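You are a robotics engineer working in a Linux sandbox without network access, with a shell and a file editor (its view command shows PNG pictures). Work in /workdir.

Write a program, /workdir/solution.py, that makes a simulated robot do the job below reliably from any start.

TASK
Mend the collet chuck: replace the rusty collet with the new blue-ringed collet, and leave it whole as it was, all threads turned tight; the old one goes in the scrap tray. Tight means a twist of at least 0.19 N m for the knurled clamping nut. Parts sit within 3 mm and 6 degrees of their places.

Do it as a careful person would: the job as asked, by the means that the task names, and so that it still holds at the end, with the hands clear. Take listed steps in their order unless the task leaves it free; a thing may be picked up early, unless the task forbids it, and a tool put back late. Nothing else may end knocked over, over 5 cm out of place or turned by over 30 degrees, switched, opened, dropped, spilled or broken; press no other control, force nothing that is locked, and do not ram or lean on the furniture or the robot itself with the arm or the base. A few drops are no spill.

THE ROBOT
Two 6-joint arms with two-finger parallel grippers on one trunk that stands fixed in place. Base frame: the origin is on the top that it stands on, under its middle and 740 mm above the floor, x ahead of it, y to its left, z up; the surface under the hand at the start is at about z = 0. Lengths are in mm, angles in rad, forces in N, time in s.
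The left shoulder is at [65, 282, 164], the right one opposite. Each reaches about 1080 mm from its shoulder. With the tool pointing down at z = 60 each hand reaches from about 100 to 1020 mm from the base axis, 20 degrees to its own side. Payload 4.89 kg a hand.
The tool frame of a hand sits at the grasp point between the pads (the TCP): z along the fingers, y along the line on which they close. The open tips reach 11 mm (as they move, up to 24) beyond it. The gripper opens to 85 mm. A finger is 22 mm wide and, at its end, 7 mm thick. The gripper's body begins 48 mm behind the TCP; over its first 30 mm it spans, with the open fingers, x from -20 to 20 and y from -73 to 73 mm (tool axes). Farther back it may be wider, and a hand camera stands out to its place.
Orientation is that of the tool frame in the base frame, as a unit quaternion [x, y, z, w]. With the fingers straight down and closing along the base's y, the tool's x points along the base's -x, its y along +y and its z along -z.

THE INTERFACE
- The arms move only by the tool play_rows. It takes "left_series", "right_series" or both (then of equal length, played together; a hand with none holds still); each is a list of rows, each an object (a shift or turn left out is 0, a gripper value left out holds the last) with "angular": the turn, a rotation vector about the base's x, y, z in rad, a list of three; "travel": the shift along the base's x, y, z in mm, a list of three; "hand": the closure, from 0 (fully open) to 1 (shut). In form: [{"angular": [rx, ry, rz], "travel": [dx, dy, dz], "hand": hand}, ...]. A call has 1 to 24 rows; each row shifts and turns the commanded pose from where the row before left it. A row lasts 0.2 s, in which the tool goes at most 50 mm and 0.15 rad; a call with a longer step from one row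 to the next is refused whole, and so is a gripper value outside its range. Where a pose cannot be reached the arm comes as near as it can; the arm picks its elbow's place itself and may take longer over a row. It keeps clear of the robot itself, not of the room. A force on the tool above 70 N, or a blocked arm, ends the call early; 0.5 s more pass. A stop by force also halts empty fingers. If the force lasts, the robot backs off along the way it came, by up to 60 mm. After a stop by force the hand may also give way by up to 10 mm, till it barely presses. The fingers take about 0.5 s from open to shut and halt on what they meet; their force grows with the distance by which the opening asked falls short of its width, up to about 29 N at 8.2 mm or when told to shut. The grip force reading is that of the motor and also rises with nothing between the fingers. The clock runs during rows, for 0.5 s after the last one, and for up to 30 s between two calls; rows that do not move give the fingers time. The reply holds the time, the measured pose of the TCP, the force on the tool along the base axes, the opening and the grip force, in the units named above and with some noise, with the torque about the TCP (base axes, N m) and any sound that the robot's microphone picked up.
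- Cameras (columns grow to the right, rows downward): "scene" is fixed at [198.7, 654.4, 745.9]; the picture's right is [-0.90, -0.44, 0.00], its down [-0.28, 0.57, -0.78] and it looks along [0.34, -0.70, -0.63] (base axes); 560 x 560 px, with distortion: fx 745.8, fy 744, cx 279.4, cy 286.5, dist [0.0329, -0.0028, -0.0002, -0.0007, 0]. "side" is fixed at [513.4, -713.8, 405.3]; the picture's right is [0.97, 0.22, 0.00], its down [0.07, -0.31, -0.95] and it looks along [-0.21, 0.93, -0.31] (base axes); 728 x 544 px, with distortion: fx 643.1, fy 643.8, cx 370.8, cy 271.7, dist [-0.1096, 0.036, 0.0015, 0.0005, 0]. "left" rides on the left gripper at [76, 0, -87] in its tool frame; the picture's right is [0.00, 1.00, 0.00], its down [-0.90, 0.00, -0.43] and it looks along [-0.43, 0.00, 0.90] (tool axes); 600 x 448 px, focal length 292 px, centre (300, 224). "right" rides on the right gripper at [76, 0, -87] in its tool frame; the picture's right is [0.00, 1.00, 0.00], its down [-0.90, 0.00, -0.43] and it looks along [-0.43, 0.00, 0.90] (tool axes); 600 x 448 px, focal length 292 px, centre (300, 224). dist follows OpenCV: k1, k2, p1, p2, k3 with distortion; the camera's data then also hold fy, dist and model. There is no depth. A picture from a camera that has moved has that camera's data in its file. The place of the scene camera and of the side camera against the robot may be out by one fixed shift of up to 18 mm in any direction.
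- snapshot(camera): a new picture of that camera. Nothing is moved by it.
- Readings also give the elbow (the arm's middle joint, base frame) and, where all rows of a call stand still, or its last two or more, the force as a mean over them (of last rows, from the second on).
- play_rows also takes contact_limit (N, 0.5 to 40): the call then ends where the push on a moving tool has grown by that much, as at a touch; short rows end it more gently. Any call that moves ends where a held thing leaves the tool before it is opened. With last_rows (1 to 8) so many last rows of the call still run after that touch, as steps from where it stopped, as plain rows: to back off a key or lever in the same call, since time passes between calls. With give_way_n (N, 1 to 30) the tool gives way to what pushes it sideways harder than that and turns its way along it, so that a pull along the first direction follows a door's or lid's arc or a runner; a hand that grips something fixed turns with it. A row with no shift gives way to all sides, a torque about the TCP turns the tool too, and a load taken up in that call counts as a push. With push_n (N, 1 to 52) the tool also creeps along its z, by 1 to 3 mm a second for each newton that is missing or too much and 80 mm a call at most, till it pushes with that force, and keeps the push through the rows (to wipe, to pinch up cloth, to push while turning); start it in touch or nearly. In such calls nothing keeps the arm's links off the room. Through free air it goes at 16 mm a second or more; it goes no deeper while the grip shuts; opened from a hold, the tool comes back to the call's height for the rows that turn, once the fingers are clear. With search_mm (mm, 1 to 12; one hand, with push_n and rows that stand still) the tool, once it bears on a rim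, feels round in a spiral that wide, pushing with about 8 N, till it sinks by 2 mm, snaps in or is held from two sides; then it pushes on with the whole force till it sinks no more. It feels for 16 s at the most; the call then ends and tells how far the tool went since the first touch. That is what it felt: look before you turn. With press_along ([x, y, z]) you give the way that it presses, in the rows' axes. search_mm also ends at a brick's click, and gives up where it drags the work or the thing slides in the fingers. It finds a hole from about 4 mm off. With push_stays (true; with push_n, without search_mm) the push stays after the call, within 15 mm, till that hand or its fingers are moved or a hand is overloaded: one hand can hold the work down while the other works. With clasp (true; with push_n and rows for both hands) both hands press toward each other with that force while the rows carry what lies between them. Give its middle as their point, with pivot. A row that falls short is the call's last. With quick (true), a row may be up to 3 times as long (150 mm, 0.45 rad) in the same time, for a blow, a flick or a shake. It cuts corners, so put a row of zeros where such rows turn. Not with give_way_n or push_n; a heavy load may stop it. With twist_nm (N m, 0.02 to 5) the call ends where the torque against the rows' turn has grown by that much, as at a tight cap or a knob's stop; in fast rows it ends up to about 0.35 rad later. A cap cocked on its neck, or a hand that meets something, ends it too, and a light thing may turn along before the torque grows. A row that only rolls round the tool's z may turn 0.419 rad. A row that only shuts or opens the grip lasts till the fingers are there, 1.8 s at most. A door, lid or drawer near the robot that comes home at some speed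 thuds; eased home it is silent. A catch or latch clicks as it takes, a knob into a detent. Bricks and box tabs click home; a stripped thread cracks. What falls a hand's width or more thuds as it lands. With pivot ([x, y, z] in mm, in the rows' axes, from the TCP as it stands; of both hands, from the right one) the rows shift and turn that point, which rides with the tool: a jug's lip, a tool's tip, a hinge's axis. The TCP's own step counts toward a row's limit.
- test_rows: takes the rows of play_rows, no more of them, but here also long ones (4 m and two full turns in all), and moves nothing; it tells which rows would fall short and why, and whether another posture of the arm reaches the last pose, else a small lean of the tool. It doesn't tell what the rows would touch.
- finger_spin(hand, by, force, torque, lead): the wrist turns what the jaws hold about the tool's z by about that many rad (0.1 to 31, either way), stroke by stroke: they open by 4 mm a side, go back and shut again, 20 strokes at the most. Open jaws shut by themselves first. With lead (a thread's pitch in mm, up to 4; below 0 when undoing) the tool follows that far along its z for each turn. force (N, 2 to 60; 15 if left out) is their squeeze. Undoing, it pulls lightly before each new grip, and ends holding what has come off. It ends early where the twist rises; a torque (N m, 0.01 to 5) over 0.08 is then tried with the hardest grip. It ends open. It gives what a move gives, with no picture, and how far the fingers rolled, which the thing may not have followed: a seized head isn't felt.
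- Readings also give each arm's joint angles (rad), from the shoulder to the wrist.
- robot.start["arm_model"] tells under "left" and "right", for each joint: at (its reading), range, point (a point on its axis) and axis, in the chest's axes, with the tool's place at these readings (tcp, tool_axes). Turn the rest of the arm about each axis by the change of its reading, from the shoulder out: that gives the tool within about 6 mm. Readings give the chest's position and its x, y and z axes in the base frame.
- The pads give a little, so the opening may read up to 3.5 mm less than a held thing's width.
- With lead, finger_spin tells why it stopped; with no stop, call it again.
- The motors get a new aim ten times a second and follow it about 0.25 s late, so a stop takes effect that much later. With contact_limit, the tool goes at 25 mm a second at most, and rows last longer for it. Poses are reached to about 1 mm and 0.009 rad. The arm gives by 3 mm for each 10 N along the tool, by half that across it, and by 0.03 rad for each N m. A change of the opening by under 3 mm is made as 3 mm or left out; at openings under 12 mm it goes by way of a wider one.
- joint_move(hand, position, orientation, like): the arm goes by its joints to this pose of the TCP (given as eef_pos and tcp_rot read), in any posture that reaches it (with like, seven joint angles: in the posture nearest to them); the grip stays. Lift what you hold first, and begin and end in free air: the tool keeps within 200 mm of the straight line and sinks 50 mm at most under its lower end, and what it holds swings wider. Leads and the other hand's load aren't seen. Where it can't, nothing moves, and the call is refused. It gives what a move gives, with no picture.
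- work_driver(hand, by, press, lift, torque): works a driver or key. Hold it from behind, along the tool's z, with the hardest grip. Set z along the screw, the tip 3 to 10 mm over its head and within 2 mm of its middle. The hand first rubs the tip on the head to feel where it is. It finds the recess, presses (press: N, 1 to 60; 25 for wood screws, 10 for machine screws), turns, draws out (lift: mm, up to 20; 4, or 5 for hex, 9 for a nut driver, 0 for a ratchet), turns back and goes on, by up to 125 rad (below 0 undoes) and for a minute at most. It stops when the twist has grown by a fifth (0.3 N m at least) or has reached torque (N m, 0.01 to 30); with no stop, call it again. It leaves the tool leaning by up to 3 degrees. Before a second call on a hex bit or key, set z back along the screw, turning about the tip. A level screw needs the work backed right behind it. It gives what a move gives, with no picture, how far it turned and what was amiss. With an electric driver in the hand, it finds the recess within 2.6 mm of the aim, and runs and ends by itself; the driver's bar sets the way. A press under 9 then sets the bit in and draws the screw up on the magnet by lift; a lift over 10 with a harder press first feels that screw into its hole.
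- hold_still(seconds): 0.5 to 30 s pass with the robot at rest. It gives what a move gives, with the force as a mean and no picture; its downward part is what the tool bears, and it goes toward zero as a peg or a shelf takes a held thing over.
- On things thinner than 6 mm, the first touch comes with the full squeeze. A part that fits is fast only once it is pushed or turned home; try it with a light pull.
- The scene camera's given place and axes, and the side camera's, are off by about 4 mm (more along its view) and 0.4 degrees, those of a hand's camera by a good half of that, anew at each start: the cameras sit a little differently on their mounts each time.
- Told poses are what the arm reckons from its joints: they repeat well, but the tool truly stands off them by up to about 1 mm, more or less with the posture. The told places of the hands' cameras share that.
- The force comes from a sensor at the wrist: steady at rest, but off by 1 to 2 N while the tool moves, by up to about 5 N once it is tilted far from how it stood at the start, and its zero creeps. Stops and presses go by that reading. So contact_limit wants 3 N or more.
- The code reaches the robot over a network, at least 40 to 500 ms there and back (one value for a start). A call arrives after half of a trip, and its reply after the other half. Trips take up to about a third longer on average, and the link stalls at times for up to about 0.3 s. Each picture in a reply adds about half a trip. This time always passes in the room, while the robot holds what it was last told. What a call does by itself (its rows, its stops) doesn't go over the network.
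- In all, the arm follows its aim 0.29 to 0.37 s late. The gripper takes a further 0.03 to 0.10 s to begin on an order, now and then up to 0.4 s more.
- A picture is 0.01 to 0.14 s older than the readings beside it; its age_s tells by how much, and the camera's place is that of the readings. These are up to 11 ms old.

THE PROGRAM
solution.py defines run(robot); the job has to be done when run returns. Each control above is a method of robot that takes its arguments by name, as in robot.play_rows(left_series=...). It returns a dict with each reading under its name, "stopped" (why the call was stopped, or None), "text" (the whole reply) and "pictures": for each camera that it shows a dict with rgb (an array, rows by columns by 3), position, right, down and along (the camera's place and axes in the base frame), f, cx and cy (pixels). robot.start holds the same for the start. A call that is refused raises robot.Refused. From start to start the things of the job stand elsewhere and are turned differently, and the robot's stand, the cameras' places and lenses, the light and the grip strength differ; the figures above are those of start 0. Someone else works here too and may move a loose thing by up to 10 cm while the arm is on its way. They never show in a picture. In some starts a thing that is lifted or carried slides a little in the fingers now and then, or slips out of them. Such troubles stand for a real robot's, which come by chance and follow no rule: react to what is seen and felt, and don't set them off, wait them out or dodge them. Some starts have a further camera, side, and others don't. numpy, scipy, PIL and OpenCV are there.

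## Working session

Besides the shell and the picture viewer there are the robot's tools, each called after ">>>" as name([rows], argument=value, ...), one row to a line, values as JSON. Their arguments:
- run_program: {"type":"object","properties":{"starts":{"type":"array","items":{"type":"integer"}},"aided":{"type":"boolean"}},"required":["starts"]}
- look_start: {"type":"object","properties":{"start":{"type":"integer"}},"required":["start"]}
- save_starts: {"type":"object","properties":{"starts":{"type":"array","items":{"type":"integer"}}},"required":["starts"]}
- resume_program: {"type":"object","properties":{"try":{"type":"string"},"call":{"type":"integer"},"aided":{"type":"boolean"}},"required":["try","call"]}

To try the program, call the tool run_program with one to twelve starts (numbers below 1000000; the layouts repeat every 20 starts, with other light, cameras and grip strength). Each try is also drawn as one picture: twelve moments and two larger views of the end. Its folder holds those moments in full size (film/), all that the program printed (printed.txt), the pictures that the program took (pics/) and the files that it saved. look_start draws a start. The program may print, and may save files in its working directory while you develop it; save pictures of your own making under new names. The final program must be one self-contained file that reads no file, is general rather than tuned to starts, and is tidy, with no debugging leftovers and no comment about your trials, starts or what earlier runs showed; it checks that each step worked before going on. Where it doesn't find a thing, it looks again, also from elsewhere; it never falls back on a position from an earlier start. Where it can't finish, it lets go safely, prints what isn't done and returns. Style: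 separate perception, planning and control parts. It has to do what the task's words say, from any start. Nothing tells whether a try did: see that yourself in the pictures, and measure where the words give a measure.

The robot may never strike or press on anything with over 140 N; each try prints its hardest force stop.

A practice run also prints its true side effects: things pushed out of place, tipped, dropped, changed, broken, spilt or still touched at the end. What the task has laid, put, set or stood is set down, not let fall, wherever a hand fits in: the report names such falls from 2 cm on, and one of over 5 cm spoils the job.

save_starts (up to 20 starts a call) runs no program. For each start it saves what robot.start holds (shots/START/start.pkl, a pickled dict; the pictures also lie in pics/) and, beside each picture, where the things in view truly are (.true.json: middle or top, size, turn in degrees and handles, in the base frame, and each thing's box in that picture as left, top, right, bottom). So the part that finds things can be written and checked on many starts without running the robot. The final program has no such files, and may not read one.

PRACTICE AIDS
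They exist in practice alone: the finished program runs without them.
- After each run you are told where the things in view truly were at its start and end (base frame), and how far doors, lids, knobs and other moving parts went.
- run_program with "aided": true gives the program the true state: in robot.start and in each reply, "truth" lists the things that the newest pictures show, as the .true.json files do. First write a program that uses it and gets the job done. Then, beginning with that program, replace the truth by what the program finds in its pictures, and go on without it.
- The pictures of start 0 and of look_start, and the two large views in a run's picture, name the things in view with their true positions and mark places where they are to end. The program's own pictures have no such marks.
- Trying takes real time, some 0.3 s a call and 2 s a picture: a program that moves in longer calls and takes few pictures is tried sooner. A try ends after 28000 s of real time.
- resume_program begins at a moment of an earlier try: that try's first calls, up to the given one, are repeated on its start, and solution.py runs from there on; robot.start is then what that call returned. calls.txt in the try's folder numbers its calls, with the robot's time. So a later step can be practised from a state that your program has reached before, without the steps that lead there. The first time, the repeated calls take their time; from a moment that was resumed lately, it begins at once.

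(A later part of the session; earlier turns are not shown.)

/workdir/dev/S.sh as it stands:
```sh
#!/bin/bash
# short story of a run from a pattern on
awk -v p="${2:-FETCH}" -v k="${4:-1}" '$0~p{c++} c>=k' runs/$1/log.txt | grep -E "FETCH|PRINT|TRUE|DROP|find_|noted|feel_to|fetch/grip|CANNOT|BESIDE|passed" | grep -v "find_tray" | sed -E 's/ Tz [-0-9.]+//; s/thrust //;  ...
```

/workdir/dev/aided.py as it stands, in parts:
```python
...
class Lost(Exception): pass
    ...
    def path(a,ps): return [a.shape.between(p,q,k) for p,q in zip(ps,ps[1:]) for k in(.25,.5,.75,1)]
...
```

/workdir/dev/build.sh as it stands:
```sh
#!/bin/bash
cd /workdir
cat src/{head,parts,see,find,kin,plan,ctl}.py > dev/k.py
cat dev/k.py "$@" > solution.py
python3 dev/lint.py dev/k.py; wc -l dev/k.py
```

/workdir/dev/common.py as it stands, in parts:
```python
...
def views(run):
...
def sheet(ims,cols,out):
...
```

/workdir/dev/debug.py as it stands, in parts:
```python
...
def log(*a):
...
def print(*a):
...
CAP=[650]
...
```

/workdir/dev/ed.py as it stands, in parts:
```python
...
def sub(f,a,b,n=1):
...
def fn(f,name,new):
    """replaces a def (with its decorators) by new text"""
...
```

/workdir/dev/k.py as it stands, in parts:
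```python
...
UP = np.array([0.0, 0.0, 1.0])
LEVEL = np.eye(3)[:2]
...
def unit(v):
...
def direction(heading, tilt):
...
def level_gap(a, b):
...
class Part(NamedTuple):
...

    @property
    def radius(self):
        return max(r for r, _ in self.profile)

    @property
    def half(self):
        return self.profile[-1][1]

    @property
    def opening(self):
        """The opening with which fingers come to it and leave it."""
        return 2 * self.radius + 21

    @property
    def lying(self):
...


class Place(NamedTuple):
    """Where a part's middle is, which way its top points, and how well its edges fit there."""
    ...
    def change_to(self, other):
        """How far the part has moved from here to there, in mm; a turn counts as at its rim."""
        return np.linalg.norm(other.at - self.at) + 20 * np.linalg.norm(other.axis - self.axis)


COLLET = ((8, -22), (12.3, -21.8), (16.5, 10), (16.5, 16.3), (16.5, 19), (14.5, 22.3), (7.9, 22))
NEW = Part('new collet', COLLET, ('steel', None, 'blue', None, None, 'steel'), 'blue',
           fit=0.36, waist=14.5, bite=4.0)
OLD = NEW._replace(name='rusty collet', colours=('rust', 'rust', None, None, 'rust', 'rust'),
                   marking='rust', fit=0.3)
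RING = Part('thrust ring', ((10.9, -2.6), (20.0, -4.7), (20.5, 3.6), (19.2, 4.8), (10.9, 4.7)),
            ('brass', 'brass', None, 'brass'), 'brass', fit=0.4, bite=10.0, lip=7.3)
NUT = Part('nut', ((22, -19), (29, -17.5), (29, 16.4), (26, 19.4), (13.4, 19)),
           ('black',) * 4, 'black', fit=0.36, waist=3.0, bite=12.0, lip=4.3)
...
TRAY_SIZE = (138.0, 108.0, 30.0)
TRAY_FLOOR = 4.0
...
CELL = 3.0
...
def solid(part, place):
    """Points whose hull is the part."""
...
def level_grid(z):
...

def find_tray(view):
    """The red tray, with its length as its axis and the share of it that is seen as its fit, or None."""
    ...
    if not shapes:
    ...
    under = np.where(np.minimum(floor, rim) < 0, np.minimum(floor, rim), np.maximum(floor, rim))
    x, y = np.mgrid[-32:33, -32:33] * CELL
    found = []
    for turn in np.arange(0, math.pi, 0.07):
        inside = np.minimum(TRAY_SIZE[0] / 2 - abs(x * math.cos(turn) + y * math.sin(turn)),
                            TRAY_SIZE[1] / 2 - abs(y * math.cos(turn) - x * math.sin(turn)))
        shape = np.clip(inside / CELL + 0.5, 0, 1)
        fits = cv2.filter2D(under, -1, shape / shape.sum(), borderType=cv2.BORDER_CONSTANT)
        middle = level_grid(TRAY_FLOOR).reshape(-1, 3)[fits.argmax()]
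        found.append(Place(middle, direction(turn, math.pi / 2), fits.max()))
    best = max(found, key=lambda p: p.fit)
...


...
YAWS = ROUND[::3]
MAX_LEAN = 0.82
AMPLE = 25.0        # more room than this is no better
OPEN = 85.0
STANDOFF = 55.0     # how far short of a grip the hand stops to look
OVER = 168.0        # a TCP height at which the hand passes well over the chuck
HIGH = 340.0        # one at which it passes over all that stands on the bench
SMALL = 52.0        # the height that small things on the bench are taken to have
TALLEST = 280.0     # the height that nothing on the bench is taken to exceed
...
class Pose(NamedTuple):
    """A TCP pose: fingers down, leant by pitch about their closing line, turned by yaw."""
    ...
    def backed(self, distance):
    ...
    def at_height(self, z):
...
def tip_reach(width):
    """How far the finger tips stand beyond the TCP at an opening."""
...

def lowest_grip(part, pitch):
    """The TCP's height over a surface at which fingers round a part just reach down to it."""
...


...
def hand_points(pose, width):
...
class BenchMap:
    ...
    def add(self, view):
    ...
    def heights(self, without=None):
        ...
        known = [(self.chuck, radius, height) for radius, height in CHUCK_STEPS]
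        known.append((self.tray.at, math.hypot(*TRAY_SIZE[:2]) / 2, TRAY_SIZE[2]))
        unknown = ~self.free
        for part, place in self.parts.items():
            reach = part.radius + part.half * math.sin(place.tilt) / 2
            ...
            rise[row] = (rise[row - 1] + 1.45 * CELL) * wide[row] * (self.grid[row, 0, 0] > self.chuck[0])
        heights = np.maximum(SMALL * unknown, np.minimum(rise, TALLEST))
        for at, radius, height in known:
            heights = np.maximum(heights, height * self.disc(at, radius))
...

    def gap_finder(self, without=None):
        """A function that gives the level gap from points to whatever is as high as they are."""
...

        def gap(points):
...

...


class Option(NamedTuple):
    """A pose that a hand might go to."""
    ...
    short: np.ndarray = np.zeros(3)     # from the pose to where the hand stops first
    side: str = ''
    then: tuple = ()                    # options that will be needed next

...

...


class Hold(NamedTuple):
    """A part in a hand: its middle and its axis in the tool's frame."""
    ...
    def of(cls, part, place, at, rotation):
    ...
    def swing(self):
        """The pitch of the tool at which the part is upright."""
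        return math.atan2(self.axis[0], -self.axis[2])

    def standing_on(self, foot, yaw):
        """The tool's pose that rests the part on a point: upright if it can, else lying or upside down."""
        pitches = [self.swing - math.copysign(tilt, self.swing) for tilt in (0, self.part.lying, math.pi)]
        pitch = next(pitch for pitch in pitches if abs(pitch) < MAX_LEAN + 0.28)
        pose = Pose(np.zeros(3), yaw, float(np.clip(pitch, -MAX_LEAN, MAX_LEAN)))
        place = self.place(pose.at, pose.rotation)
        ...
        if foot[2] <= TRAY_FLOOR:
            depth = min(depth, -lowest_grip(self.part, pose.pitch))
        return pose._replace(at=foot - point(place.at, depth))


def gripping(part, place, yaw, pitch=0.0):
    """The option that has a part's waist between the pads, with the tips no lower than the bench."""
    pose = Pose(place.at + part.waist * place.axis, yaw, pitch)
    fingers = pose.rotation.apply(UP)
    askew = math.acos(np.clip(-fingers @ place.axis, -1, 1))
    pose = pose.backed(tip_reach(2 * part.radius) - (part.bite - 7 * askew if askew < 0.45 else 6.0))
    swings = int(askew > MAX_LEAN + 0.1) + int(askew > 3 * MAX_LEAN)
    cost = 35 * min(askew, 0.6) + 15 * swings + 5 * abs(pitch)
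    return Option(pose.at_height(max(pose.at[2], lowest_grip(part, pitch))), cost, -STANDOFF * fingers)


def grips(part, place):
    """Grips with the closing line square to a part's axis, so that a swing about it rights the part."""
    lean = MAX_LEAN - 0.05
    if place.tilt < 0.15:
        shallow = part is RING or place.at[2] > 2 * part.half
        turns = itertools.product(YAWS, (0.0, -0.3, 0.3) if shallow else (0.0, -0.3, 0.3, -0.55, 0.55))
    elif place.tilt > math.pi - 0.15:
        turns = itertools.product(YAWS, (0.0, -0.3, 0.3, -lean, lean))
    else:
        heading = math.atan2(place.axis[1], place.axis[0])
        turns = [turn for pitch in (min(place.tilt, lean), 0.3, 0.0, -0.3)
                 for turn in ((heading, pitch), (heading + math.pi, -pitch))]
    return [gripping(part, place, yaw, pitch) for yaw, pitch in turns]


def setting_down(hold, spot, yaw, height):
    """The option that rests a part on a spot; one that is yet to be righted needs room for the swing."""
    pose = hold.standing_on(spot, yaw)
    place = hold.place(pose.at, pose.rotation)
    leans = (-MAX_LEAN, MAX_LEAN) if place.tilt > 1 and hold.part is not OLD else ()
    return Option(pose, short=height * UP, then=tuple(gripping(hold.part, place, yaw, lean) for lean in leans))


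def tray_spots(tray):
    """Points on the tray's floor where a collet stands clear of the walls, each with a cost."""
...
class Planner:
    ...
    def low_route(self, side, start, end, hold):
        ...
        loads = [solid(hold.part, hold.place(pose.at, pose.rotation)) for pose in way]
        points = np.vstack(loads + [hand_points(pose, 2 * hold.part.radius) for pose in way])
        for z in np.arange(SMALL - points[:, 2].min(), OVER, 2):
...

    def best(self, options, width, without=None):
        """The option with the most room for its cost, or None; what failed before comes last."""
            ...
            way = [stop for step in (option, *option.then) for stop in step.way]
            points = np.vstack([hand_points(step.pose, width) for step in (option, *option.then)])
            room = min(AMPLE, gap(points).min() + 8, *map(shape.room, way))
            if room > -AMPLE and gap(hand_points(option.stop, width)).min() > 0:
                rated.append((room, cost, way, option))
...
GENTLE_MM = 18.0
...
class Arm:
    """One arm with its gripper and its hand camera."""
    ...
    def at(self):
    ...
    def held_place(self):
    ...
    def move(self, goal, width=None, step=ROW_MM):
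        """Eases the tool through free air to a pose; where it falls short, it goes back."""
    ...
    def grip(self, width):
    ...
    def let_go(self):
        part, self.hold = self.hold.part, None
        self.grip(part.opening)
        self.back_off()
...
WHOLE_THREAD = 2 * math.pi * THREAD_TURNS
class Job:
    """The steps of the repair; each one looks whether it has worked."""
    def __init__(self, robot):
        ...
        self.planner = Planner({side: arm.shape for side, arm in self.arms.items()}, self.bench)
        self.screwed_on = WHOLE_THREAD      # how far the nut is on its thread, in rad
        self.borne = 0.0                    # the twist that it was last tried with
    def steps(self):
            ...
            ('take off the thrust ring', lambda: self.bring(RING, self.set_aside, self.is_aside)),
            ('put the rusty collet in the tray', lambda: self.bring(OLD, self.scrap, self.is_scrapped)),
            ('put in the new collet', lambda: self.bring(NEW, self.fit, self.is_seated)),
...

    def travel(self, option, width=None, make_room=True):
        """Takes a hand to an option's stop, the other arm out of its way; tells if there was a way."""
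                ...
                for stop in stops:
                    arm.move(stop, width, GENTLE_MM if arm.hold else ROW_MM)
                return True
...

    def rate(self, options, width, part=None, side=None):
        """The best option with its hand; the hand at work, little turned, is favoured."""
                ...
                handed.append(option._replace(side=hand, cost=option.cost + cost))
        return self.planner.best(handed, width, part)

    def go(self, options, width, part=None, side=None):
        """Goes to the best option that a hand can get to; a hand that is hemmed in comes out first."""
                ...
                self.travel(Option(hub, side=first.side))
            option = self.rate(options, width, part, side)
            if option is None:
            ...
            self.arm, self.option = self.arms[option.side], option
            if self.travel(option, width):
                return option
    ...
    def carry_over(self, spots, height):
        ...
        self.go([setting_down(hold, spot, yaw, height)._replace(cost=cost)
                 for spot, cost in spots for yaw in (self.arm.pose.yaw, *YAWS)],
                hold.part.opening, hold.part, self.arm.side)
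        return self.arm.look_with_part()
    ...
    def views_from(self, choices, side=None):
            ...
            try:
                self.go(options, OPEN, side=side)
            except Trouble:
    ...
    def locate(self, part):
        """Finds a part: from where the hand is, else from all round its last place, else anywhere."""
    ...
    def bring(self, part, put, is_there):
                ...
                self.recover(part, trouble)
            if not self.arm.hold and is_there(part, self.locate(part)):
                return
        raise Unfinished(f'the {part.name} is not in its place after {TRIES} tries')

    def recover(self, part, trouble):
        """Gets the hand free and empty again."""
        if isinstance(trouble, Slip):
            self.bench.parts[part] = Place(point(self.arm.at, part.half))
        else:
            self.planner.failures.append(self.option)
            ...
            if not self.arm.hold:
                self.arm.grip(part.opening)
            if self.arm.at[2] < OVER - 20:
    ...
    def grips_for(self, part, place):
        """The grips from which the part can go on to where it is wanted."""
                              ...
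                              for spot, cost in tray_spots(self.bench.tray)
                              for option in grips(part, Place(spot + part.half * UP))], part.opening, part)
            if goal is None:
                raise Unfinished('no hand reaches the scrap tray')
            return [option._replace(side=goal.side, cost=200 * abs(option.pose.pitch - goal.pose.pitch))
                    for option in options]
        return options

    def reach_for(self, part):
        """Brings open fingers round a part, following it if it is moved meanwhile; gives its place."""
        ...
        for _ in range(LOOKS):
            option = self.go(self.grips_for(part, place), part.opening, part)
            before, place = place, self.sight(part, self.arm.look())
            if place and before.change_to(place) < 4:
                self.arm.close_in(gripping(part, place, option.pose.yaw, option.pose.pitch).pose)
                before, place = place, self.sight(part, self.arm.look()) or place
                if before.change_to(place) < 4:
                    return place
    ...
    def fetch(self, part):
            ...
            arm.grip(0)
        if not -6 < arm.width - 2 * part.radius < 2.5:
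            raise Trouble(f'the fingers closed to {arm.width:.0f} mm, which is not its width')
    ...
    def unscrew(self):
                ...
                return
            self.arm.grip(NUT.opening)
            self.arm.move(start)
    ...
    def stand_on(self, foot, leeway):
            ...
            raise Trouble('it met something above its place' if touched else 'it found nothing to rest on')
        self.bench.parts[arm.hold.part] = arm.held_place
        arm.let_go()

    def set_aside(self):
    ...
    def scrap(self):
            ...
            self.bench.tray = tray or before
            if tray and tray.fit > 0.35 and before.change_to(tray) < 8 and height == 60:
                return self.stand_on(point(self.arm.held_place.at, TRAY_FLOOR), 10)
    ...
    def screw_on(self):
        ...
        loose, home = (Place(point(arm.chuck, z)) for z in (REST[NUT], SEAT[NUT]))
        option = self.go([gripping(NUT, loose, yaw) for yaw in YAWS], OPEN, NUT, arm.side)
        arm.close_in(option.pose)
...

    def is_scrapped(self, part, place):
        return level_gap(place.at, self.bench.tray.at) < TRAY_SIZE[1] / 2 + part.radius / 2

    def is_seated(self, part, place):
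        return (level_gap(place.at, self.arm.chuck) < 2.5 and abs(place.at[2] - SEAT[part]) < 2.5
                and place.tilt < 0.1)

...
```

```bash
cd /workdir; python3 - <<'E'
import sys; sys.path.insert(0,'dev')
from ed import *
fn('parts','opening','')
sub('kin',"OPEN = 85.0\n","OPEN = 85.0\nPLAY = 21.0         # how much wider than a part the fingers come to it and leave it\n")
fn('kin','lowest_grip','''
def lowest_grip(width, pitch):
    """The TCP's height over a surface at which the fingers just reach down to it."""
    return tip_reach(width) * math.cos(pitch) + 11 * abs(math.sin(pitch))
''')
# tray outline
sub('find','''def find_tray(view):''','''def depth_in_tray(tray, points):
    """How far points lie within the tray's outline; below 0 outside of it."""
    along, across = (abs((points - tray.at) @ way) for way in (tray.axis, np.cross(UP, tray.axis)))
    return np.minimum(TRAY_SIZE[0] / 2 - along, TRAY_SIZE[1] / 2 - across)


def find_tray(view):''')
sub('find','''    x, y = np.mgrid[-32:33, -32:33] * CELL
    found = []
    for turn in np.arange(0, math.pi, 0.07):
        inside = np.minimum(TRAY_SIZE[0] / 2 - abs(x * math.cos(turn) + y * math.sin(turn)),
                            TRAY_SIZE[1] / 2 - abs(y * math.cos(turn) - x * math.sin(turn)))
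        shape = np.clip(inside / CELL + 0.5, 0, 1)
''','''    patch = np.stack(np.mgrid[-32:33, -32:33], -1) * CELL @ LEVEL
    found = []
    for turn in np.arange(0, math.pi, 0.07):
        axis = direction(turn, math.pi / 2)
        shape = np.clip(depth_in_tray(Place(np.zeros(3), axis), patch) / CELL + 0.5, 0, 1)
''')
sub('find','''        middle = level_grid(TRAY_FLOOR).reshape(-1, 3)[fits.argmax()]
        found.append(Place(middle, direction(turn, math.pi / 2), fits.max()))''',
'''        found.append(Place(level_grid(TRAY_FLOOR).reshape(-1, 3)[fits.argmax()], axis, fits.max()))''')
sub('plan','''        known.append((self.tray.at, math.hypot(*TRAY_SIZE[:2]) / 2, TRAY_SIZE[2]))
        unknown = ~self.free
''','''        in_tray = depth_in_tray(self.tray, self.grid)
        unknown = ~self.free & (in_tray < -20)
''')
sub('plan','''        heights = np.maximum(SMALL * unknown, np.minimum(rise, TALLEST))
''','''        heights = np.max([SMALL * unknown, np.minimum(rise, TALLEST), TRAY_SIZE[2] * (abs(in_tray) < 7)], axis=0)
''')
sub('plan','''    side: str = ''
    then''','''    width: float = OPEN                 # the opening of empty fingers there
    side: str = ''
    then''')
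fn('plan','centred','''
    @property
    def endwise(self):
        return abs(self.axis[1]) > 0.7

    @property
    def width(self):
        return 2 * (self.part.half if self.endwise else self.part.radius)

    def centred(self):
        """The hold after the closing fingers have squared the part and pushed it to their middle."""
        axis = unit(self.axis * ([0, 1, 0] if self.endwise else [1, 0, 1]))
        return self._replace(at=self.at * [1, 0, 1], axis=axis)
''')
sub('plan','''        pitch = next(pitch for pitch in pitches if abs(pitch) < MAX_LEAN + 0.28)
''','''        pitch = 0.0 if self.endwise else next(pitch for pitch in pitches if abs(pitch) < MAX_LEAN + 0.28)
''')
sub('plan','''        """The pitch of the tool at which the part is upright."""
        return math.atan2(self.axis[0], -self.axis[2])''','''        """The pitch of the tool at which the part is upright; none will do if it is held by its ends."""
        return math.inf if self.endwise else math.atan2(self.axis[0], -self.axis[2])''')
sub('plan','''        pitch = 0.0 if self.endwise else next(pitch for pitch in pitches if abs(pitch) < MAX_LEAN + 0.28)
''','''        pitch = next((pitch for pitch in pitches if abs(pitch) < MAX_LEAN + 0.28), 0.0)
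''')
sub('plan','-lowest_grip(self.part, pose.pitch)','-lowest_grip(self.width, pose.pitch)')
fn('plan','gripping','''
def gripping(part, place, yaw, pitch=0.0):
    """The option that has a part's waist or its ends between the pads, with the tips above the ground."""
    rotation = Pose(place.at, yaw, pitch).rotation
    hold = Hold.of(part, place, place.at, rotation)
    askew = math.acos(np.clip(-hold.axis[2], -1, 1))
    pose = Pose(place.at if hold.endwise else place.at + part.waist * place.axis, yaw, pitch)
    pose = pose.backed(tip_reach(hold.width) - (part.bite - 7 * askew if askew < 0.45 else 6.0))
    ground = np.clip(solid(part, place)[:, 2].min(), 0, TRAY_FLOOR)
    pose = pose.at_height(max(pose.at[2], ground + lowest_grip(hold.width, pitch)))
    swings = int(askew > MAX_LEAN + 0.1) + int(askew > 3 * MAX_LEAN)
    cost = 35 * min(askew, 0.6) + 21 * swings + 5 * abs(pitch) + 2 * hold.endwise
    return Option(pose, cost, -STANDOFF * rotation.apply(UP), hold.width + PLAY)
''')
fn('plan','grips','''
def grips(part, place):
    """Grips square to a part's axis, from which a swing rights it; and by the ends, if it lies and is long."""
    lean = MAX_LEAN - 0.05
    if place.tilt < 0.15:
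        shallow = part is RING or place.at[2] > 2 * part.half
        turns = itertools.product(YAWS, (0.0, -0.3, 0.3) if shallow else (0.0, -0.3, 0.3, -0.55, 0.55))
    elif place.tilt > math.pi - 0.15:
        turns = itertools.product(YAWS, (0.0, -0.3, 0.3, -lean, lean))
    else:
        heading = math.atan2(place.axis[1], place.axis[0])
        turns = [turn for pitch in (min(place.tilt, lean), 0.3, 0.0, -0.3)
                 for turn in ((heading, pitch), (heading + math.pi, -pitch))]
        if part.half > part.radius and abs(place.axis[2]) < 0.3:
            turns += itertools.product((heading - math.pi / 2, heading + math.pi / 2), (0.0, -0.3, 0.3, -0.6, 0.6))
    return [gripping(part, place, yaw, pitch) for yaw, pitch in turns]
''')
fn('plan','setting_down','''
def setting_down(hold, spot, yaw, height):
    """The option that rests a part on a spot; one that is yet to be righted needs room for the swing."""
    pose = hold.standing_on(spot, yaw)
    place = hold.place(pose.at, pose.rotation)
    leans = (-MAX_LEAN, MAX_LEAN) if place.tilt > 1 and hold.part is not OLD else ()
    swing = tuple(gripping(hold.part, place, yaw + hold.endwise * math.pi / 2, lean) for lean in leans)
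    return Option(pose, short=height * UP, width=hold.width + PLAY, then=swing)
''')
sub('plan','hand_points(pose, 2 * hold.part.radius)','hand_points(pose, hold.width)')
sub('plan','def best(self, options, width, without=None):','def best(self, options, without=None):')
sub('plan','hand_points(step.pose, width)','hand_points(step.pose, step.width)')
sub('plan','hand_points(option.stop, width)','hand_points(option.stop, option.width)')
# control
sub('ctl','''        part, self.hold = self.hold.part, None
        self.grip(part.opening)''','''        width, self.hold = self.hold.width, None
        self.grip(width + PLAY)''')
sub('ctl','def travel(self, option, width=None, make_room=True):','def travel(self, option, make_room=True):')
sub('ctl','arm.move(stop, width, GENTLE_MM','arm.move(stop, option.width, GENTLE_MM')
sub('ctl','def rate(self, options, width, part=None, side=None):','def rate(self, options, part=None, side=None):')
sub('ctl','self.planner.best(handed, width, part)','self.planner.best(handed, part)')
sub('ctl','def go(self, options, width, part=None, side=None):','def go(self, options, part=None, side=None):')
sub('ctl','self.rate(options, width, part, side)','self.rate(options, part, side)')
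sub('ctl','self.travel(option, width)','self.travel(option)')
sub('ctl','''for yaw in (self.arm.pose.yaw, *YAWS)],
                hold.part.opening, hold.part, self.arm.side)''','''for yaw in (self.arm.pose.yaw, *YAWS)], hold.part, self.arm.side)''')
sub('ctl','self.go(options, OPEN, side=side)','self.go(options, side=side)')
sub('ctl','self.arm.grip(part.opening)','self.arm.grip(self.option.width)')
sub('ctl','self.arm.grip(NUT.opening)','self.arm.grip(self.option.width)')
sub('ctl','self.go(self.grips_for(part, place), part.opening, part)','self.go(self.grips_for(part, place), part)')
sub('ctl','''Place(spot + part.half * UP))], part.opening, part)''','''Place(spot + part.half * UP))], part)''')
sub('ctl','''            return [option._replace(side=goal.side, cost=200 * abs(option.pose.pitch - goal.pose.pitch))
                    for option in options]''','''            if not self.is_aside(part, place):
                return [option._replace(side=goal.side, cost=200 * abs(option.pose.pitch - goal.pose.pitch))
                        for option in options]
            return [option._replace(side=side, cost=15 * abs(option.pose.pitch) + 20 * (side != goal.side))
                    for option in options for side in self.arms]''')
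sub('ctl','arm.width - 2 * part.radius < 2.5','arm.width - hold.width < 2.5')
sub('ctl','before.change_to(tray) < 8','level_gap(before.at, tray.at) < 8')
sub('ctl','self.go([gripping(NUT, loose, yaw) for yaw in YAWS], OPEN, NUT, arm.side)','self.go([gripping(NUT, loose, yaw)._replace(width=OPEN) for yaw in YAWS], NUT, arm.side)')
E
grep -n "opening" src/*.py; dev/build.sh
```

```text
src/find.py:172:    labels, _ = ndimage.label(ndimage.binary_opening(colour, iterations=2))
src/kin.py:44:    """How far the finger tips stand beyond the TCP at an opening."""
src/plan.py:35:        unknown = ndimage.binary_opening(unknown, iterations=2)
src/plan.py:65:    width: float = OPEN                 # the opening of empty fingers there
ATTR? sum 511
long 763 113
long 871 115
1602 dev/k.py
```

```bash
cd /workdir; python3 - <<'E'
import sys; sys.path.insert(0,'dev')
from ed import *
sub('plan','''        heights = np.max([SMALL * unknown, np.minimum(rise, TALLEST), TRAY_SIZE[2] * (abs(in_tray) < 7)], axis=0)
''','''        walls = TRAY_SIZE[2] * (abs(in_tray) < 7)
        heights = np.max([SMALL * unknown, np.minimum(rise, TALLEST), walls], axis=0)
''')
sub('plan','''            turns += itertools.product((heading - math.pi / 2, heading + math.pi / 2), (0.0, -0.3, 0.3, -0.6, 0.6))
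''','''            turns += itertools.product((heading - math.pi / 2, heading + math.pi / 2), PITCHES)
''')
sub('plan','(0.0, -0.3, 0.3) if shallow else (0.0, -0.3, 0.3, -0.55, 0.55)','PITCHES[:3] if shallow else PITCHES')
sub('plan','(0.0, -0.3, 0.3, -lean, lean)','(*PITCHES[:3], -lean, lean)')
sub('kin','MAX_LEAN = 0.82\n','PITCHES = (0.0, -0.3, 0.3, -0.55, 0.55)\nMAX_LEAN = 0.82\n')
sub('parts','''        return np.linalg.norm(other.at - self.at) + 20 * np.linalg.norm(other.axis - self.axis)
''','''        return np.linalg.norm(other.at - self.at) + 20 * np.linalg.norm(other.axis - self.axis)

    def agrees_with(self, other):
        """Whether two sightings show the same place; a fallen part is seen less sharply."""
        return other is not None and self.change_to(other) < (4 if self.tilt < 0.15 else 8)
''')
sub('ctl','if place and before.change_to(place) < 4:','if before.agrees_with(place):')
sub('ctl','                if before.change_to(place) < 4:','                if before.agrees_with(place):')
sub('ctl','''        self.screwed_on = WHOLE_THREAD ''','''        self.fallen = set()                 # the parts that have slipped and not been set down since
        self.screwed_on = WHOLE_THREAD ''')
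sub('ctl','''        if isinstance(trouble, Slip):
''','''        if isinstance(trouble, Slip):
            self.fallen.add(part)
''')
sub('ctl','''        self.bench.parts[arm.hold.part] = arm.held_place
''','''        self.bench.parts[arm.hold.part] = arm.held_place
        self.fallen.discard(arm.hold.part)
''')
fn('ctl','is_scrapped','''
    def is_scrapped(self, part, place):
        """In the tray, and set down there unless the fingers can't get at it again."""
        return (depth_in_tray(self.bench.tray, place.at) > 5
                and (part not in self.fallen or len(self.planner.failures) > 3))
''')
E
dev/build.sh
cat > dev/drops.py <<'E'

# ---- dev only: lets parts go on purpose, to test the recovery
import random
DROPS={}
CHOICE=['rusty collet']
SHARE=(0.15,1.0)
LAST_STEP=4
_R=[None]
_play=Arm.play
def play(s,rows,**limits):
    if _R[0] is None: _R[0]=random.Random(str(s.robot.start['left_eef_pos'])+str(CHOICE)); DROPS[_R[0].choice(CHOICE)]=1
    if s.hold and not limits and DROPS.get(s.hold.part.name,0)>0 and s.held_place.tilt<0.2:
        d=np.cumsum([np.linalg.norm(r.get('travel',[0,0,0])[:2]) for r in rows])
        if d[-1]>80:
            sh=_R[0].uniform(*SHARE); i=max(int(np.searchsorted(d,sh*d[-1])),0)
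            log('DROP',s.hold.part.name,'share',round(sh,2)); builtins.print('(test drop)')
            DROPS[s.hold.part.name]-=1
            rows=[dict(x) for x in (rows+[{},{}])[:i+2]]+[{},{'hand':1},{},{}]
            rows[i]['hand']=1-(s.width+8)/85
    return _play(s,rows,**limits)
Arm.play=play
_steps=Job.steps
Job.steps=lambda s:_steps(s)[:LAST_STEP]
CAP[0]=330
E
dev/build.sh dev/debug.py dev/drops.py
```

```text
ATTR? sum 515
1613 dev/k.py
ATTR? sum 515
1613 dev/k.py
```

>>> run_program(starts=[0,5,6,8,9,13,2,7], aided=true)

```text
start 0: the program ran to its end; ended at 480 s after 161 calls; force stops 0; side effects: collet old was dropped, not set down; picture: runs/021_start0/film.png
truly, at the start (base frame, mm): new blue-ringed collet middle [432.0, 78.0, 22.0], turned -166.0 degrees; brass thrust ring middle [320.0, 50.0, 94.0], turned -90.0 degrees; knurled clamping nut middle [320.0, 50.0, 85.0], turned -90.0 degrees; rusty collet middle [320.0, 50.0, 69.0], turned -90.0 degrees; scrap tray top [397.0, -104.0, 4.0], turned -79.0 degrees; leaflet middle [655.0, 150.0, 133.0], turned -99.0 degrees; new yellow-ringed collet middle [340.0, 364.0, 27.0], turned -90.0 degrees; new green-ringed collet middle [340.0, 236.0, 27.0], turned -90.0 degrees; scrap tray middle [397.0, -104.0, 15.0], turned -79.0 degrees; masking tape middle [660.0, 570.0, 13.0], turned -72.0 degrees
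truly, at the end (base frame, mm): new blue-ringed collet middle [432.0, 78.0, 22.0], turned -166.0 degrees; brass thrust ring middle [227.0, 188.0, 5.0], turned -90.0 degrees; knurled clamping nut middle [155.0, 80.0, 19.0], turned -41.0 degrees; rusty collet middle [369.0, -68.0, 19.0], turned -158.0 degrees; scrap tray top [393.0, -97.0, 4.0], turned -80.0 degrees; leaflet middle [655.0, 150.0, 133.0], turned -99.0 degrees; scrap tray middle [393.0, -97.0, 15.0], turned -80.0 degrees; new green-ringed collet middle [340.0, 236.0, 27.0], turned -90.0 degrees; new yellow-ringed collet middle [340.0, 364.0, 27.0], turned -90.0 degrees
Done: find the chuck, the scrap tray and the new collet.
Done: take off the nut.
Done: take off the thrust ring.
(test drop)
The rusty collet: it slipped out of the fingers.
The rusty collet: the fingers did not get round it.
The rusty collet: the fingers did not get round it.
The rusty collet: the fingers did not get round it.
The rusty collet: the fingers did not get round it.
Done: put the rusty collet in the tray.
The nut bore a twist of 0.00 N m.

start 5: the program ran to its end; ended at 363 s after 136 calls; force stops 0; side effects: none; picture: runs/021_start5/film.png
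truly, at the start (base frame, mm): new blue-ringed collet middle [299.0, 114.0, 22.0], turned -141.0 degrees; brass thrust ring middle [170.0, 0.0, 94.0], turned -90.0 degrees; knurled clamping nut middle [170.0, 0.0, 85.0], turned -90.0 degrees; rusty collet middle [170.0, 0.0, 69.0], turned -90.0 degrees; scrap tray top [63.0, -184.0, 4.0], turned -117.0 degrees; leaflet middle [474.0, -11.0, 133.0], turned -79.0 degrees
truly, at the end (base frame, mm): new blue-ringed collet middle [299.0, 114.0, 22.0], turned -141.0 degrees; brass thrust ring middle [225.0, -261.0, 5.0], turned -113.0 degrees; knurled clamping nut middle [244.0, -154.0, 19.0], turned 25.0 degrees; rusty collet middle [58.0, -193.0, 26.0], turned -97.0 degrees; scrap tray top [60.0, -189.0, 4.0], turned -118.0 degrees; scrap tray middle [60.0, -189.0, 15.0], turned -118.0 degrees
Done: find the chuck, the scrap tray and the new collet.
Done: take off the nut.
Done: take off the thrust ring.
(test drop)
The rusty collet: it slipped out of the fingers.
Done: put the rusty collet in the tray.
The nut bore a twist of 0.00 N m.

start 6: the program ran to its end; ended at 419 s after 141 calls; force stops 0; side effects: none; picture: runs/021_start6/film.png
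truly, at the start (base frame, mm): new blue-ringed collet middle [344.0, -167.0, 22.0], turned 119.0 degrees; brass thrust ring middle [220.0, -100.0, 94.0], turned -90.0 degrees; knurled clamping nut middle [220.0, -100.0, 85.0], turned -90.0 degrees; rusty collet middle [220.0, -100.0, 69.0], turned -90.0 degrees; scrap tray top [249.0, -386.0, 4.0], turned -98.0 degrees; leaflet middle [535.0, -118.0, 133.0], turned -103.0 degrees; scrap tray middle [249.0, -386.0, 15.0], turned -98.0 degrees; new green-ringed collet middle [240.0, 86.0, 27.0], turned -90.0 degrees
truly, at the end (base frame, mm): new blue-ringed collet middle [344.0, -167.0, 22.0], turned 119.0 degrees; brass thrust ring middle [298.0, -244.0, 5.0], turned -157.0 degrees; knurled clamping nut middle [334.0, 26.0, 19.0], turned 27.0 degrees; rusty collet middle [249.0, -396.0, 19.0], turned 77.0 degrees; scrap tray top [249.0, -386.0, 4.0], turned -98.0 degrees; scrap tray middle [249.0, -386.0, 15.0], turned -98.0 degrees; leaflet middle [535.0, -118.0, 133.0], turned -103.0 degrees
Done: find the chuck, the scrap tray and the new collet.
Done: take off the nut.
Done: take off the thrust ring.
(test drop)
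The rusty collet: it slipped out of the fingers.
Done: put the rusty collet in the tray.
The nut bore a twist of 0.00 N m.

start 8: the program ran to its end; ended at 424 s after 149 calls; force stops 0; side effects: none; picture: runs/021_start8/film.png
truly, at the start (base frame, mm): new blue-ringed collet middle [209.0, 154.0, 22.0], turned -36.0 degrees; brass thrust ring middle [320.0, -100.0, 94.0], turned -90.0 degrees; knurled clamping nut middle [320.0, -100.0, 85.0], turned -90.0 degrees; rusty collet middle [320.0, -100.0, 69.0], turned -90.0 degrees; scrap tray top [307.0, -278.0, 4.0], turned -86.0 degrees; leaflet middle [585.0, -199.0, 133.0], turned -96.0 degrees; new green-ringed collet middle [340.0, 86.0, 27.0], turned -90.0 degrees; new yellow-ringed collet middle [340.0, 214.0, 27.0], turned -90.0 degrees
truly, at the end (base frame, mm): new blue-ringed collet middle [209.0, 154.0, 22.0], turned -36.0 degrees; brass thrust ring middle [155.0, -119.0, 5.0], turned -135.0 degrees; knurled clamping nut middle [189.0, 8.0, 19.0], turned 95.0 degrees; rusty collet middle [308.0, -277.0, 26.0], turned -109.0 degrees; scrap tray top [307.0, -278.0, 4.0], turned -86.0 degrees; scrap tray middle [307.0, -278.0, 15.0], turned -86.0 degrees; leaflet middle [585.0, -199.0, 133.0], turned -96.0 degrees
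Done: find the chuck, the scrap tray and the new collet.
Done: take off the nut.
Done: take off the thrust ring.
(test drop)
The rusty collet: it slipped out of the fingers.
The rusty collet: it slipped out of the fingers.
Done: put the rusty collet in the tray.
The nut bore a twist of 0.00 N m.

start 9: the program ran to its end; ended at 420 s after 140 calls; force stops 0; side effects: none; picture: runs/021_start9/film.png
truly, at the start (base frame, mm): new blue-ringed collet middle [375.0, 50.0, 22.0], turned 42.0 degrees; brass thrust ring middle [270.0, -50.0, 94.0], turned -90.0 degrees; knurled clamping nut middle [270.0, -50.0, 85.0], turned -90.0 degrees; scrap tray top [186.0, -264.0, 4.0], turned -104.0 degrees; new green-ringed collet middle [290.0, 136.0, 27.0], turned -90.0 degrees; leaflet middle [563.0, -133.0, 133.0], turned -85.0 degrees; new yellow-ringed collet middle [290.0, 264.0, 27.0], turned -90.0 degrees
truly, at the end (base frame, mm): new blue-ringed collet middle [375.0, 50.0, 22.0], turned 42.0 degrees; brass thrust ring middle [350.0, -208.0, 5.0], turned -114.0 degrees; knurled clamping nut middle [154.0, 81.0, 19.0], turned 3.0 degrees; rusty collet middle [200.0, -259.0, 26.0], turned -45.0 degrees; scrap tray top [186.0, -264.0, 4.0], turned -104.0 degrees; scrap tray middle [186.0, -264.0, 15.0], turned -104.0 degrees; leaflet middle [563.0, -133.0, 133.0], turned -85.0 degrees; new green-ringed collet middle [290.0, 136.0, 27.0], turned -90.0 degrees
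Done: find the chuck, the scrap tray and the new collet.
Done: take off the nut.
Done: take off the thrust ring.
(test drop)
The rusty collet: it slipped out of the fingers.
Done: put the rusty collet in the tray.
The nut bore a twist of 0.00 N m.

start 13: the program ran to its end; ended at 390 s after 131 calls; force stops 0; side effects: none; picture: runs/021_start13/film.png
truly, at the start (base frame, mm): new blue-ringed collet middle [136.0, 20.0, 22.0], turned -32.0 degrees; brass thrust ring middle [270.0, 0.0, 94.0], turned -90.0 degrees; knurled clamping nut middle [270.0, 0.0, 85.0], turned -90.0 degrees; rusty collet middle [270.0, 0.0, 69.0], turned -90.0 degrees; scrap tray top [408.0, -270.0, 4.0], turned -118.0 degrees; leaflet middle [447.0, 110.0, 133.0], turned -88.0 degrees; scrap tray middle [408.0, -270.0, 15.0], turned -118.0 degrees; new green-ringed collet middle [290.0, 186.0, 27.0], turned -90.0 degrees
truly, at the end (base frame, mm): new blue-ringed collet middle [136.0, 20.0, 22.0], turned -32.0 degrees; brass thrust ring middle [135.0, 116.0, 5.0], turned -84.0 degrees; knurled clamping nut middle [265.0, -162.0, 19.0], turned -21.0 degrees; rusty collet middle [403.0, -271.0, 19.0], turned -43.0 degrees; scrap tray top [407.0, -269.0, 4.0], turned -117.0 degrees; scrap tray middle [407.0, -269.0, 15.0], turned -117.0 degrees
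Done: find the chuck, the scrap tray and the new collet.
The nut: it slipped out of the fingers.
Done: take off the nut.
Done: take off the thrust ring.
(test drop)
The rusty collet: it slipped out of the fingers.
Done: put the rusty collet in the tray.
The nut bore a twist of 0.00 N m.

start 2: the program ran to its end; ended at 482 s after 165 calls; force stops 0; side effects: none; picture: runs/021_start2/film.png
truly, at the start (base frame, mm): new blue-ringed collet middle [167.0, 64.0, 22.0], turned 103.0 degrees; brass thrust ring middle [320.0, 0.0, 94.0], turned -90.0 degrees; knurled clamping nut middle [320.0, 0.0, 85.0], turned -90.0 degrees; rusty collet middle [320.0, 0.0, 69.0], turned -90.0 degrees; scrap tray top [233.0, -177.0, 4.0], turned -133.0 degrees; leaflet middle [648.0, 111.0, 133.0], turned -100.0 degrees; new green-ringed collet middle [340.0, 186.0, 27.0], turned -90.0 degrees; new yellow-ringed collet middle [340.0, 314.0, 27.0], turned -90.0 degrees
truly, at the end (base frame, mm): new blue-ringed collet middle [167.0, 64.0, 22.0], turned 103.0 degrees; brass thrust ring middle [405.0, -154.0, 5.0], turned -115.0 degrees; knurled clamping nut middle [226.0, 152.0, 19.0], turned -14.0 degrees; rusty collet middle [173.0, -211.0, 19.0], turned -67.0 degrees; scrap tray top [219.0, -195.0, 4.0], turned -135.0 degrees; new yellow-ringed collet middle [340.0, 314.0, 27.0], turned -90.0 degrees; new green-ringed collet middle [340.0, 186.0, 27.0], turned -90.0 degrees; scrap tray middle [219.0, -195.0, 15.0], turned -135.0 degrees
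Done: find the chuck, the scrap tray and the new collet.
Done: take off the nut.
Done: take off the thrust ring.
(test drop)
The rusty collet: it slipped out of the fingers.
The rusty collet: the fingers closed to 48 mm, which is not its width.
The rusty collet: the fingers did not get round it.
The rusty collet: the fingers closed to 48 mm, which is not its width.
Done: put the rusty collet in the tray.
The nut bore a twist of 0.00 N m.

start 7: the program ran to its end; ended at 403 s after 136 calls; force stops 0; side effects: none; picture: runs/021_start7/film.png
truly, at the start (base frame, mm): new blue-ringed collet middle [402.0, 97.0, 22.0], turned -132.0 degrees; brass thrust ring middle [270.0, -50.0, 94.0], turned -90.0 degrees; knurled clamping nut middle [270.0, -50.0, 85.0], turned -90.0 degrees; scrap tray top [342.0, -255.0, 4.0], turned -112.0 degrees; leaflet middle [593.0, -171.0, 133.0], turned -88.0 degrees; new green-ringed collet middle [290.0, 136.0, 27.0], turned -90.0 degrees; scrap tray middle [342.0, -255.0, 15.0], turned -112.0 degrees; new yellow-ringed collet middle [290.0, 264.0, 27.0], turned -90.0 degrees
truly, at the end (base frame, mm): new blue-ringed collet middle [402.0, 97.0, 22.0], turned -132.0 degrees; brass thrust ring middle [154.0, 80.0, 5.0], turned -90.0 degrees; knurled clamping nut middle [137.0, -154.0, 19.0], turned 2.0 degrees; rusty collet middle [346.0, -260.0, 26.0], turned -91.0 degrees; scrap tray top [342.0, -255.0, 4.0], turned -112.0 degrees; scrap tray middle [342.0, -255.0, 15.0], turned -112.0 degrees; leaflet middle [593.0, -171.0, 133.0], turned -88.0 degrees
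Done: find the chuck, the scrap tray and the new collet.
Done: take off the nut.
Done: take off the thrust ring.
(test drop)
The rusty collet: it slipped out of the fingers.
Done: put the rusty collet in the tray.
The nut bore a twist of 0.00 N m.
```

```bash
cd /workdir; for s in 0 2; do echo == $s; dev/S.sh 021_start$s "DROP" 38; done; echo == 13; grep -B4 "PRINT The nut: it" runs/021_start13/log.txt | cut -c1-170; dev/S.sh 021_start13 "PRINT The nut" 12
```

```text
== 0
DROP rusty collet share 0.62
PRINT The rusty collet: it slipped out of the fingers.
 TRUE rusty collet [370.0,-69.0,19.0] yaw -158.0 tilt 82
 TRUE scrap tray [394.0,-98.0,15.0] yaw -80.0 tilt 0
 in_tray rusty collet [368.8,-69.9,19.0] tilt 1.44 hd -1.31 fit 0.44 col 0.98 
FETCH rusty collet at call 120
 in_tray rusty collet [368.5,-69.9,19.0] tilt 1.44 hd -1.31 fit 0.40 col 0.98 
 again rusty collet [369.2,-69.4,19.7] tilt 1.48 hd -1.37 fit 0.52 col 0.97 
126 l close_in 378.8 [372.0,-83.2,49.4] -1.31 -0.0 w 53.8 !
PRINT The rusty collet: the fingers did not get round it.
 in_tray rusty collet [367.8,-69.9,19.0] tilt 1.44 hd -1.31 fit 0.43 
 again rusty collet [368.3,-69.5,19.7] tilt 1.48 hd -1.37 fit 0.51 col 0.98 
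FETCH rusty collet at call 129
 in_tray rusty collet [368.2,-68.2,19.0] tilt 1.44 hd -1.31 fit 0.45 
 again rusty collet [369.3,-68.1,18.7] tilt 1.42 hd -1.37 fit 0.57 
137 r close_in 415.2 [373.1,-82.0,44.5] 1.77 0.0 w 54.4 !
PRINT The rusty collet: the fingers did not get round it.
 in_tray rusty collet [368.1,-68.1,19.0] tilt 1.44 hd -1.31 fit 0.44 col 0.99 
 again rusty collet [369.2,-68.1,18.8] tilt 1.42 hd -1.37 fit 0.56 
FETCH rusty collet at call 140
 in_tray rusty collet [369.0,-68.7,19.0] tilt 1.44 hd -1.31 fit 0.47 col 0.99 
 again rusty collet [369.4,-70.0,18.2] tilt 1.38 hd -1.36 fit 0.53 col 0.98 
147 r close_in 443.6 [372.8,-82.3,44.6] -1.38 0.0 w 54.1 !
PRINT The rusty collet: the fingers did not get round it.
 in_tray rusty collet [368.6,-68.7,19.0] tilt 1.44 hd -1.31 fit 0.45 col 0.99 
 again rusty collet [368.8,-68.2,19.7] tilt 1.48 hd -1.36 fit 0.56 col 0.99 
FETCH rusty collet at call 150
 in_tray rusty collet [369.1,-68.8,19.0] tilt 1.44 hd -1.31 fit 0.43 
 again rusty collet [369.2,-69.1,18.9] tilt 1.43 hd -1.36 fit 0.55 
156 r close_in 467.5 [369.6,-68.8,47.8] 0.21 -0.0 w 65.3 !
PRINT The rusty collet: the fingers did not get round it.
 TRUE scrap tray [393.0,-97.0,15.0] yaw -80.0 tilt 0
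 in_tray rusty collet [369.0,-68.2,19.0] tilt 1.44 hd -1.31 fit 0.42 
 again rusty collet [368.9,-68.3,19.1] tilt 1.45 hd -1.36 fit 0.51 
PRINT Done: put the rusty collet in the tray.
PRINT The nut bore a twist of 0.00 N m.
== 2
DROP rusty collet share 0.72
PRINT The rusty collet: it slipped out of the fingers.
 TRUE rusty collet [173.0,-217.0,19.0] yaw -59.0 tilt 82
 TRUE scrap tray [213.0,-194.0,15.0] yaw -129.0 tilt 0
 in_tray rusty collet [171.9,-217.5,19.0] tilt 1.44 hd 0.79 fit 0.45 col 0.97 
FETCH rusty collet at call 117
 in_tray rusty collet [174.0,-217.3,19.0] tilt 1.44 hd 0.79 fit 0.35 col 0.95 
 again rusty collet [174.5,-217.7,18.9] tilt 1.43 hd 0.87 fit 0.55 col 0.99 
123 l close_in 365.4 [177.8,-221.5,34.3] -0.79 0.3 w 65.1 
 in_tray rusty collet None 
 loose rusty collet None 
 again rusty collet [174.3,-217.9,18.8] tilt 1.43 hd 0.88 fit 0.55 
125 l fetch 382.9 [178.0,-221.4,35.1] -0.78 0.3 w 48.4 
PRINT The rusty collet: the fingers closed to 48 mm,which is not its width.
 TRUE rusty collet [173.0,-214.0,19.0] yaw -71.0 tilt 82
 TRUE scrap tray [218.0,-198.0,15.0] yaw -135.0 tilt 0
 in_tray rusty collet [174.3,-215.2,19.0] tilt 1.44 hd 0.79 fit 0.47 
 again rusty collet [174.6,-215.1,18.7] tilt 1.42 hd 0.80 fit 0.49 col 0.99 
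FETCH rusty collet at call 128
 BESIDE left -1 [ 174. -215. 36.]
129 CANNOT left [ 174. -215. 36.] -0.79 0.0 6
 BESIDE left -1 [ 174. -215. 36.]
130 CANNOT left [ 174. -215. 36.] -0.79 0.0 16
 BESIDE left 8 [ 184. -205. 39.]
 in_tray rusty collet [173.2,-215.4,19.0] tilt 1.44 hd 0.79 fit 0.59 col 0.99 
 again rusty collet [173.4,-215.4,18.9] tilt 1.43 hd 0.80 fit 0.61 col 0.99 
136 l close_in 404.7 [183.6,-205.1,44.1] -2.36 -0.0 w 54.3 !
PRINT The rusty collet: the fingers did not get round it.
 TRUE rusty collet [172.0,-213.0,19.0] yaw -71.0 tilt 82
 TRUE scrap tray [217.0,-196.0,15.0] yaw -135.0 tilt 0
 in_tray rusty collet [171.8,-213.7,19.0] tilt 1.44 hd 0.79 fit 0.56 col 0.96 
 again rusty collet [171.9,-213.8,19.0] tilt 1.43 hd 0.80 fit 0.57 col 0.95 
FETCH rusty collet at call 139
 in_tray rusty collet [173.6,-224.3,19.0] tilt 1.44 hd -2.36 fit 0.31 col 0.52 
 again rusty collet [175.4,-215.7,18.5] tilt 1.41 hd 0.78 fit 0.31 col 0.81 
 in_tray rusty collet [171.6,-212.9,19.0] tilt 1.44 hd 0.79 fit 0.59 col 0.98 
 in_tray rusty collet [171.9,-212.7,19.0] tilt 1.44 hd 0.79 fit 0.51 col 0.99 
 again rusty collet [172.0,-212.5,18.9] tilt 1.43 hd 0.79 fit 0.53 col 0.99 
== 13
72 l fetch/fetch/unscrew 253.4 [269.8, 0.1, 110.2] -0.37 0.0 F [0.4, -0.3, -3.2] Tz 0.02 w 57.9  
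74 r travel/travel/move 257.3 [473.7, -268.7, 340.0] 0.04 0.0 F [-0.5, -0.2, 0.6] Tz -0.01 w 85.1  
76 l go/travel/move 259.2 [269.9, -0.1, 147.4] -0.37 0.0 F [0.2, 0.0, -3.7] Tz -0.01 w 57.9  
77 l go/travel/move 261.3 [271.9, -75.7, 146.5] -0.56 0.0 F [0.1, -0.1, 0.1] Tz 0.01 w 0.0  stopped in row 8 (left hand): the held thing left the tool; the commanded p
PRINT The nut: it slipped out of the fingers.
PRINT The nut: it slipped out of the fingers.
 TRUE knurled clamping nut [265.0,-162.0,19.0] yaw -21.0 tilt 180
 loose nut [264.0,-163.4,19.4] tilt 3.14 fit 0.49 
PRINT Done: take off the nut.
FETCH ring at call 80
 on_chuck ring [269.6,-0.1,94.2] tilt 0.01 fit 0.67 d [0.3,0.1,-0.1] 
85 l close_in 290.8 [270.8,-0.4,107.2] -1.18 -0.0 w 62.1 
 on_chuck ring [269.5,-0.1,94.1] tilt 0.01 fit 0.71 d [0.1,0.0,-0.2] col 0.99 
87 l fetch 293.0 [270.7,-0.5,107.4] -1.18 0.0 w 40.3 
 held ring [134.3,116.1,73.1] fit 0.73 d [-1.0,0.2,0.6] col 0.98 
94 l stand_on 308.1 [135.9,115.5,22.6] -1.18 0.0 w 40.0 !
 TRUE brass ring [135.0,116.0,5.0] yaw -84.0 tilt 0
```

```bash
cd /workdir/dev; cat > t42.py <<'E'
from common import *
import k,sys
ims=[]
for run,lo,cnt in (('021_start0',118,6),('021_start2',118,6)):
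    V=[m for n,m in views(run).items() if n>lo and 'reach_for' in m['who'] and m['at'][2]<75][:cnt]
    for m in V[:3]:
        im=cv2.imread(m['file'])[90:400,90:510].copy(); cv2.putText(im,str(m['n']),(5,20),0,.6,(255,255,255),1); ims.append(im)
sheet(ims,3,'a.jpg')
E
python3 t42.py
```

```text
(no output)
```

View /workdir/dev/a.jpg

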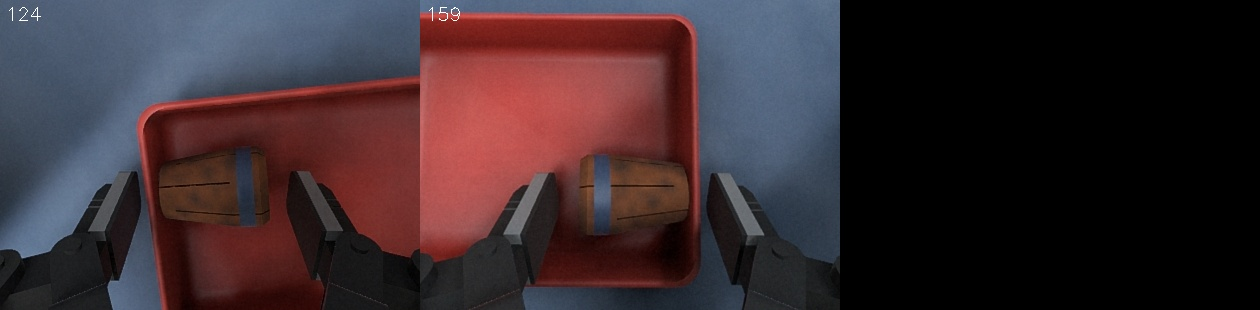

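```bash
cd /workdir; python3 - <<'E'
import sys; sys.path.insert(0,'dev')
from ed import *
sub('plan','''    def gap_finder(self, without=None):''','''    def straddles_tray(self, points):
        """Whether points reach down on both sides of the tray's wall."""
        low = points[points[:, 2] < TRAY_SIZE[2]]
        return len(low) > 0 and 0 < (depth_in_tray(self.tray, low) > 2).mean() < 1

    def gap_finder(self, without=None):''')
sub('plan','''            if room > -AMPLE and gap(hand_points(option.stop, option.width)).min() > 0:
''','''            if (room > -AMPLE and gap(hand_points(option.stop, option.width)).min() > 0
                    and not self.bench.straddles_tray(points)):
''')
sub('ctl','''            if not self.arm.hold and is_there(part, self.locate(part)):
                return
''','''            if not self.arm.hold and is_there(part, self.locate(part)):
                if part in self.fallen:
                    print(f'The {part.name} is left where it fell.')
                return
''')
E
sed -i "s/^CHOICE=.*/CHOICE=['nut']/; s/^Job.steps=.*/Job.steps=lambda s:[_steps(s)[i] for i in STEPS]/; s/^LAST_STEP=.*/STEPS=(0,1,6)/; s/^SHARE=.*/SHARE=(0.1,0.6)/" dev/drops.py
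dev/build.sh dev/debug.py dev/drops.py
```

```text
ATTR? sum 515
1621 dev/k.py
```

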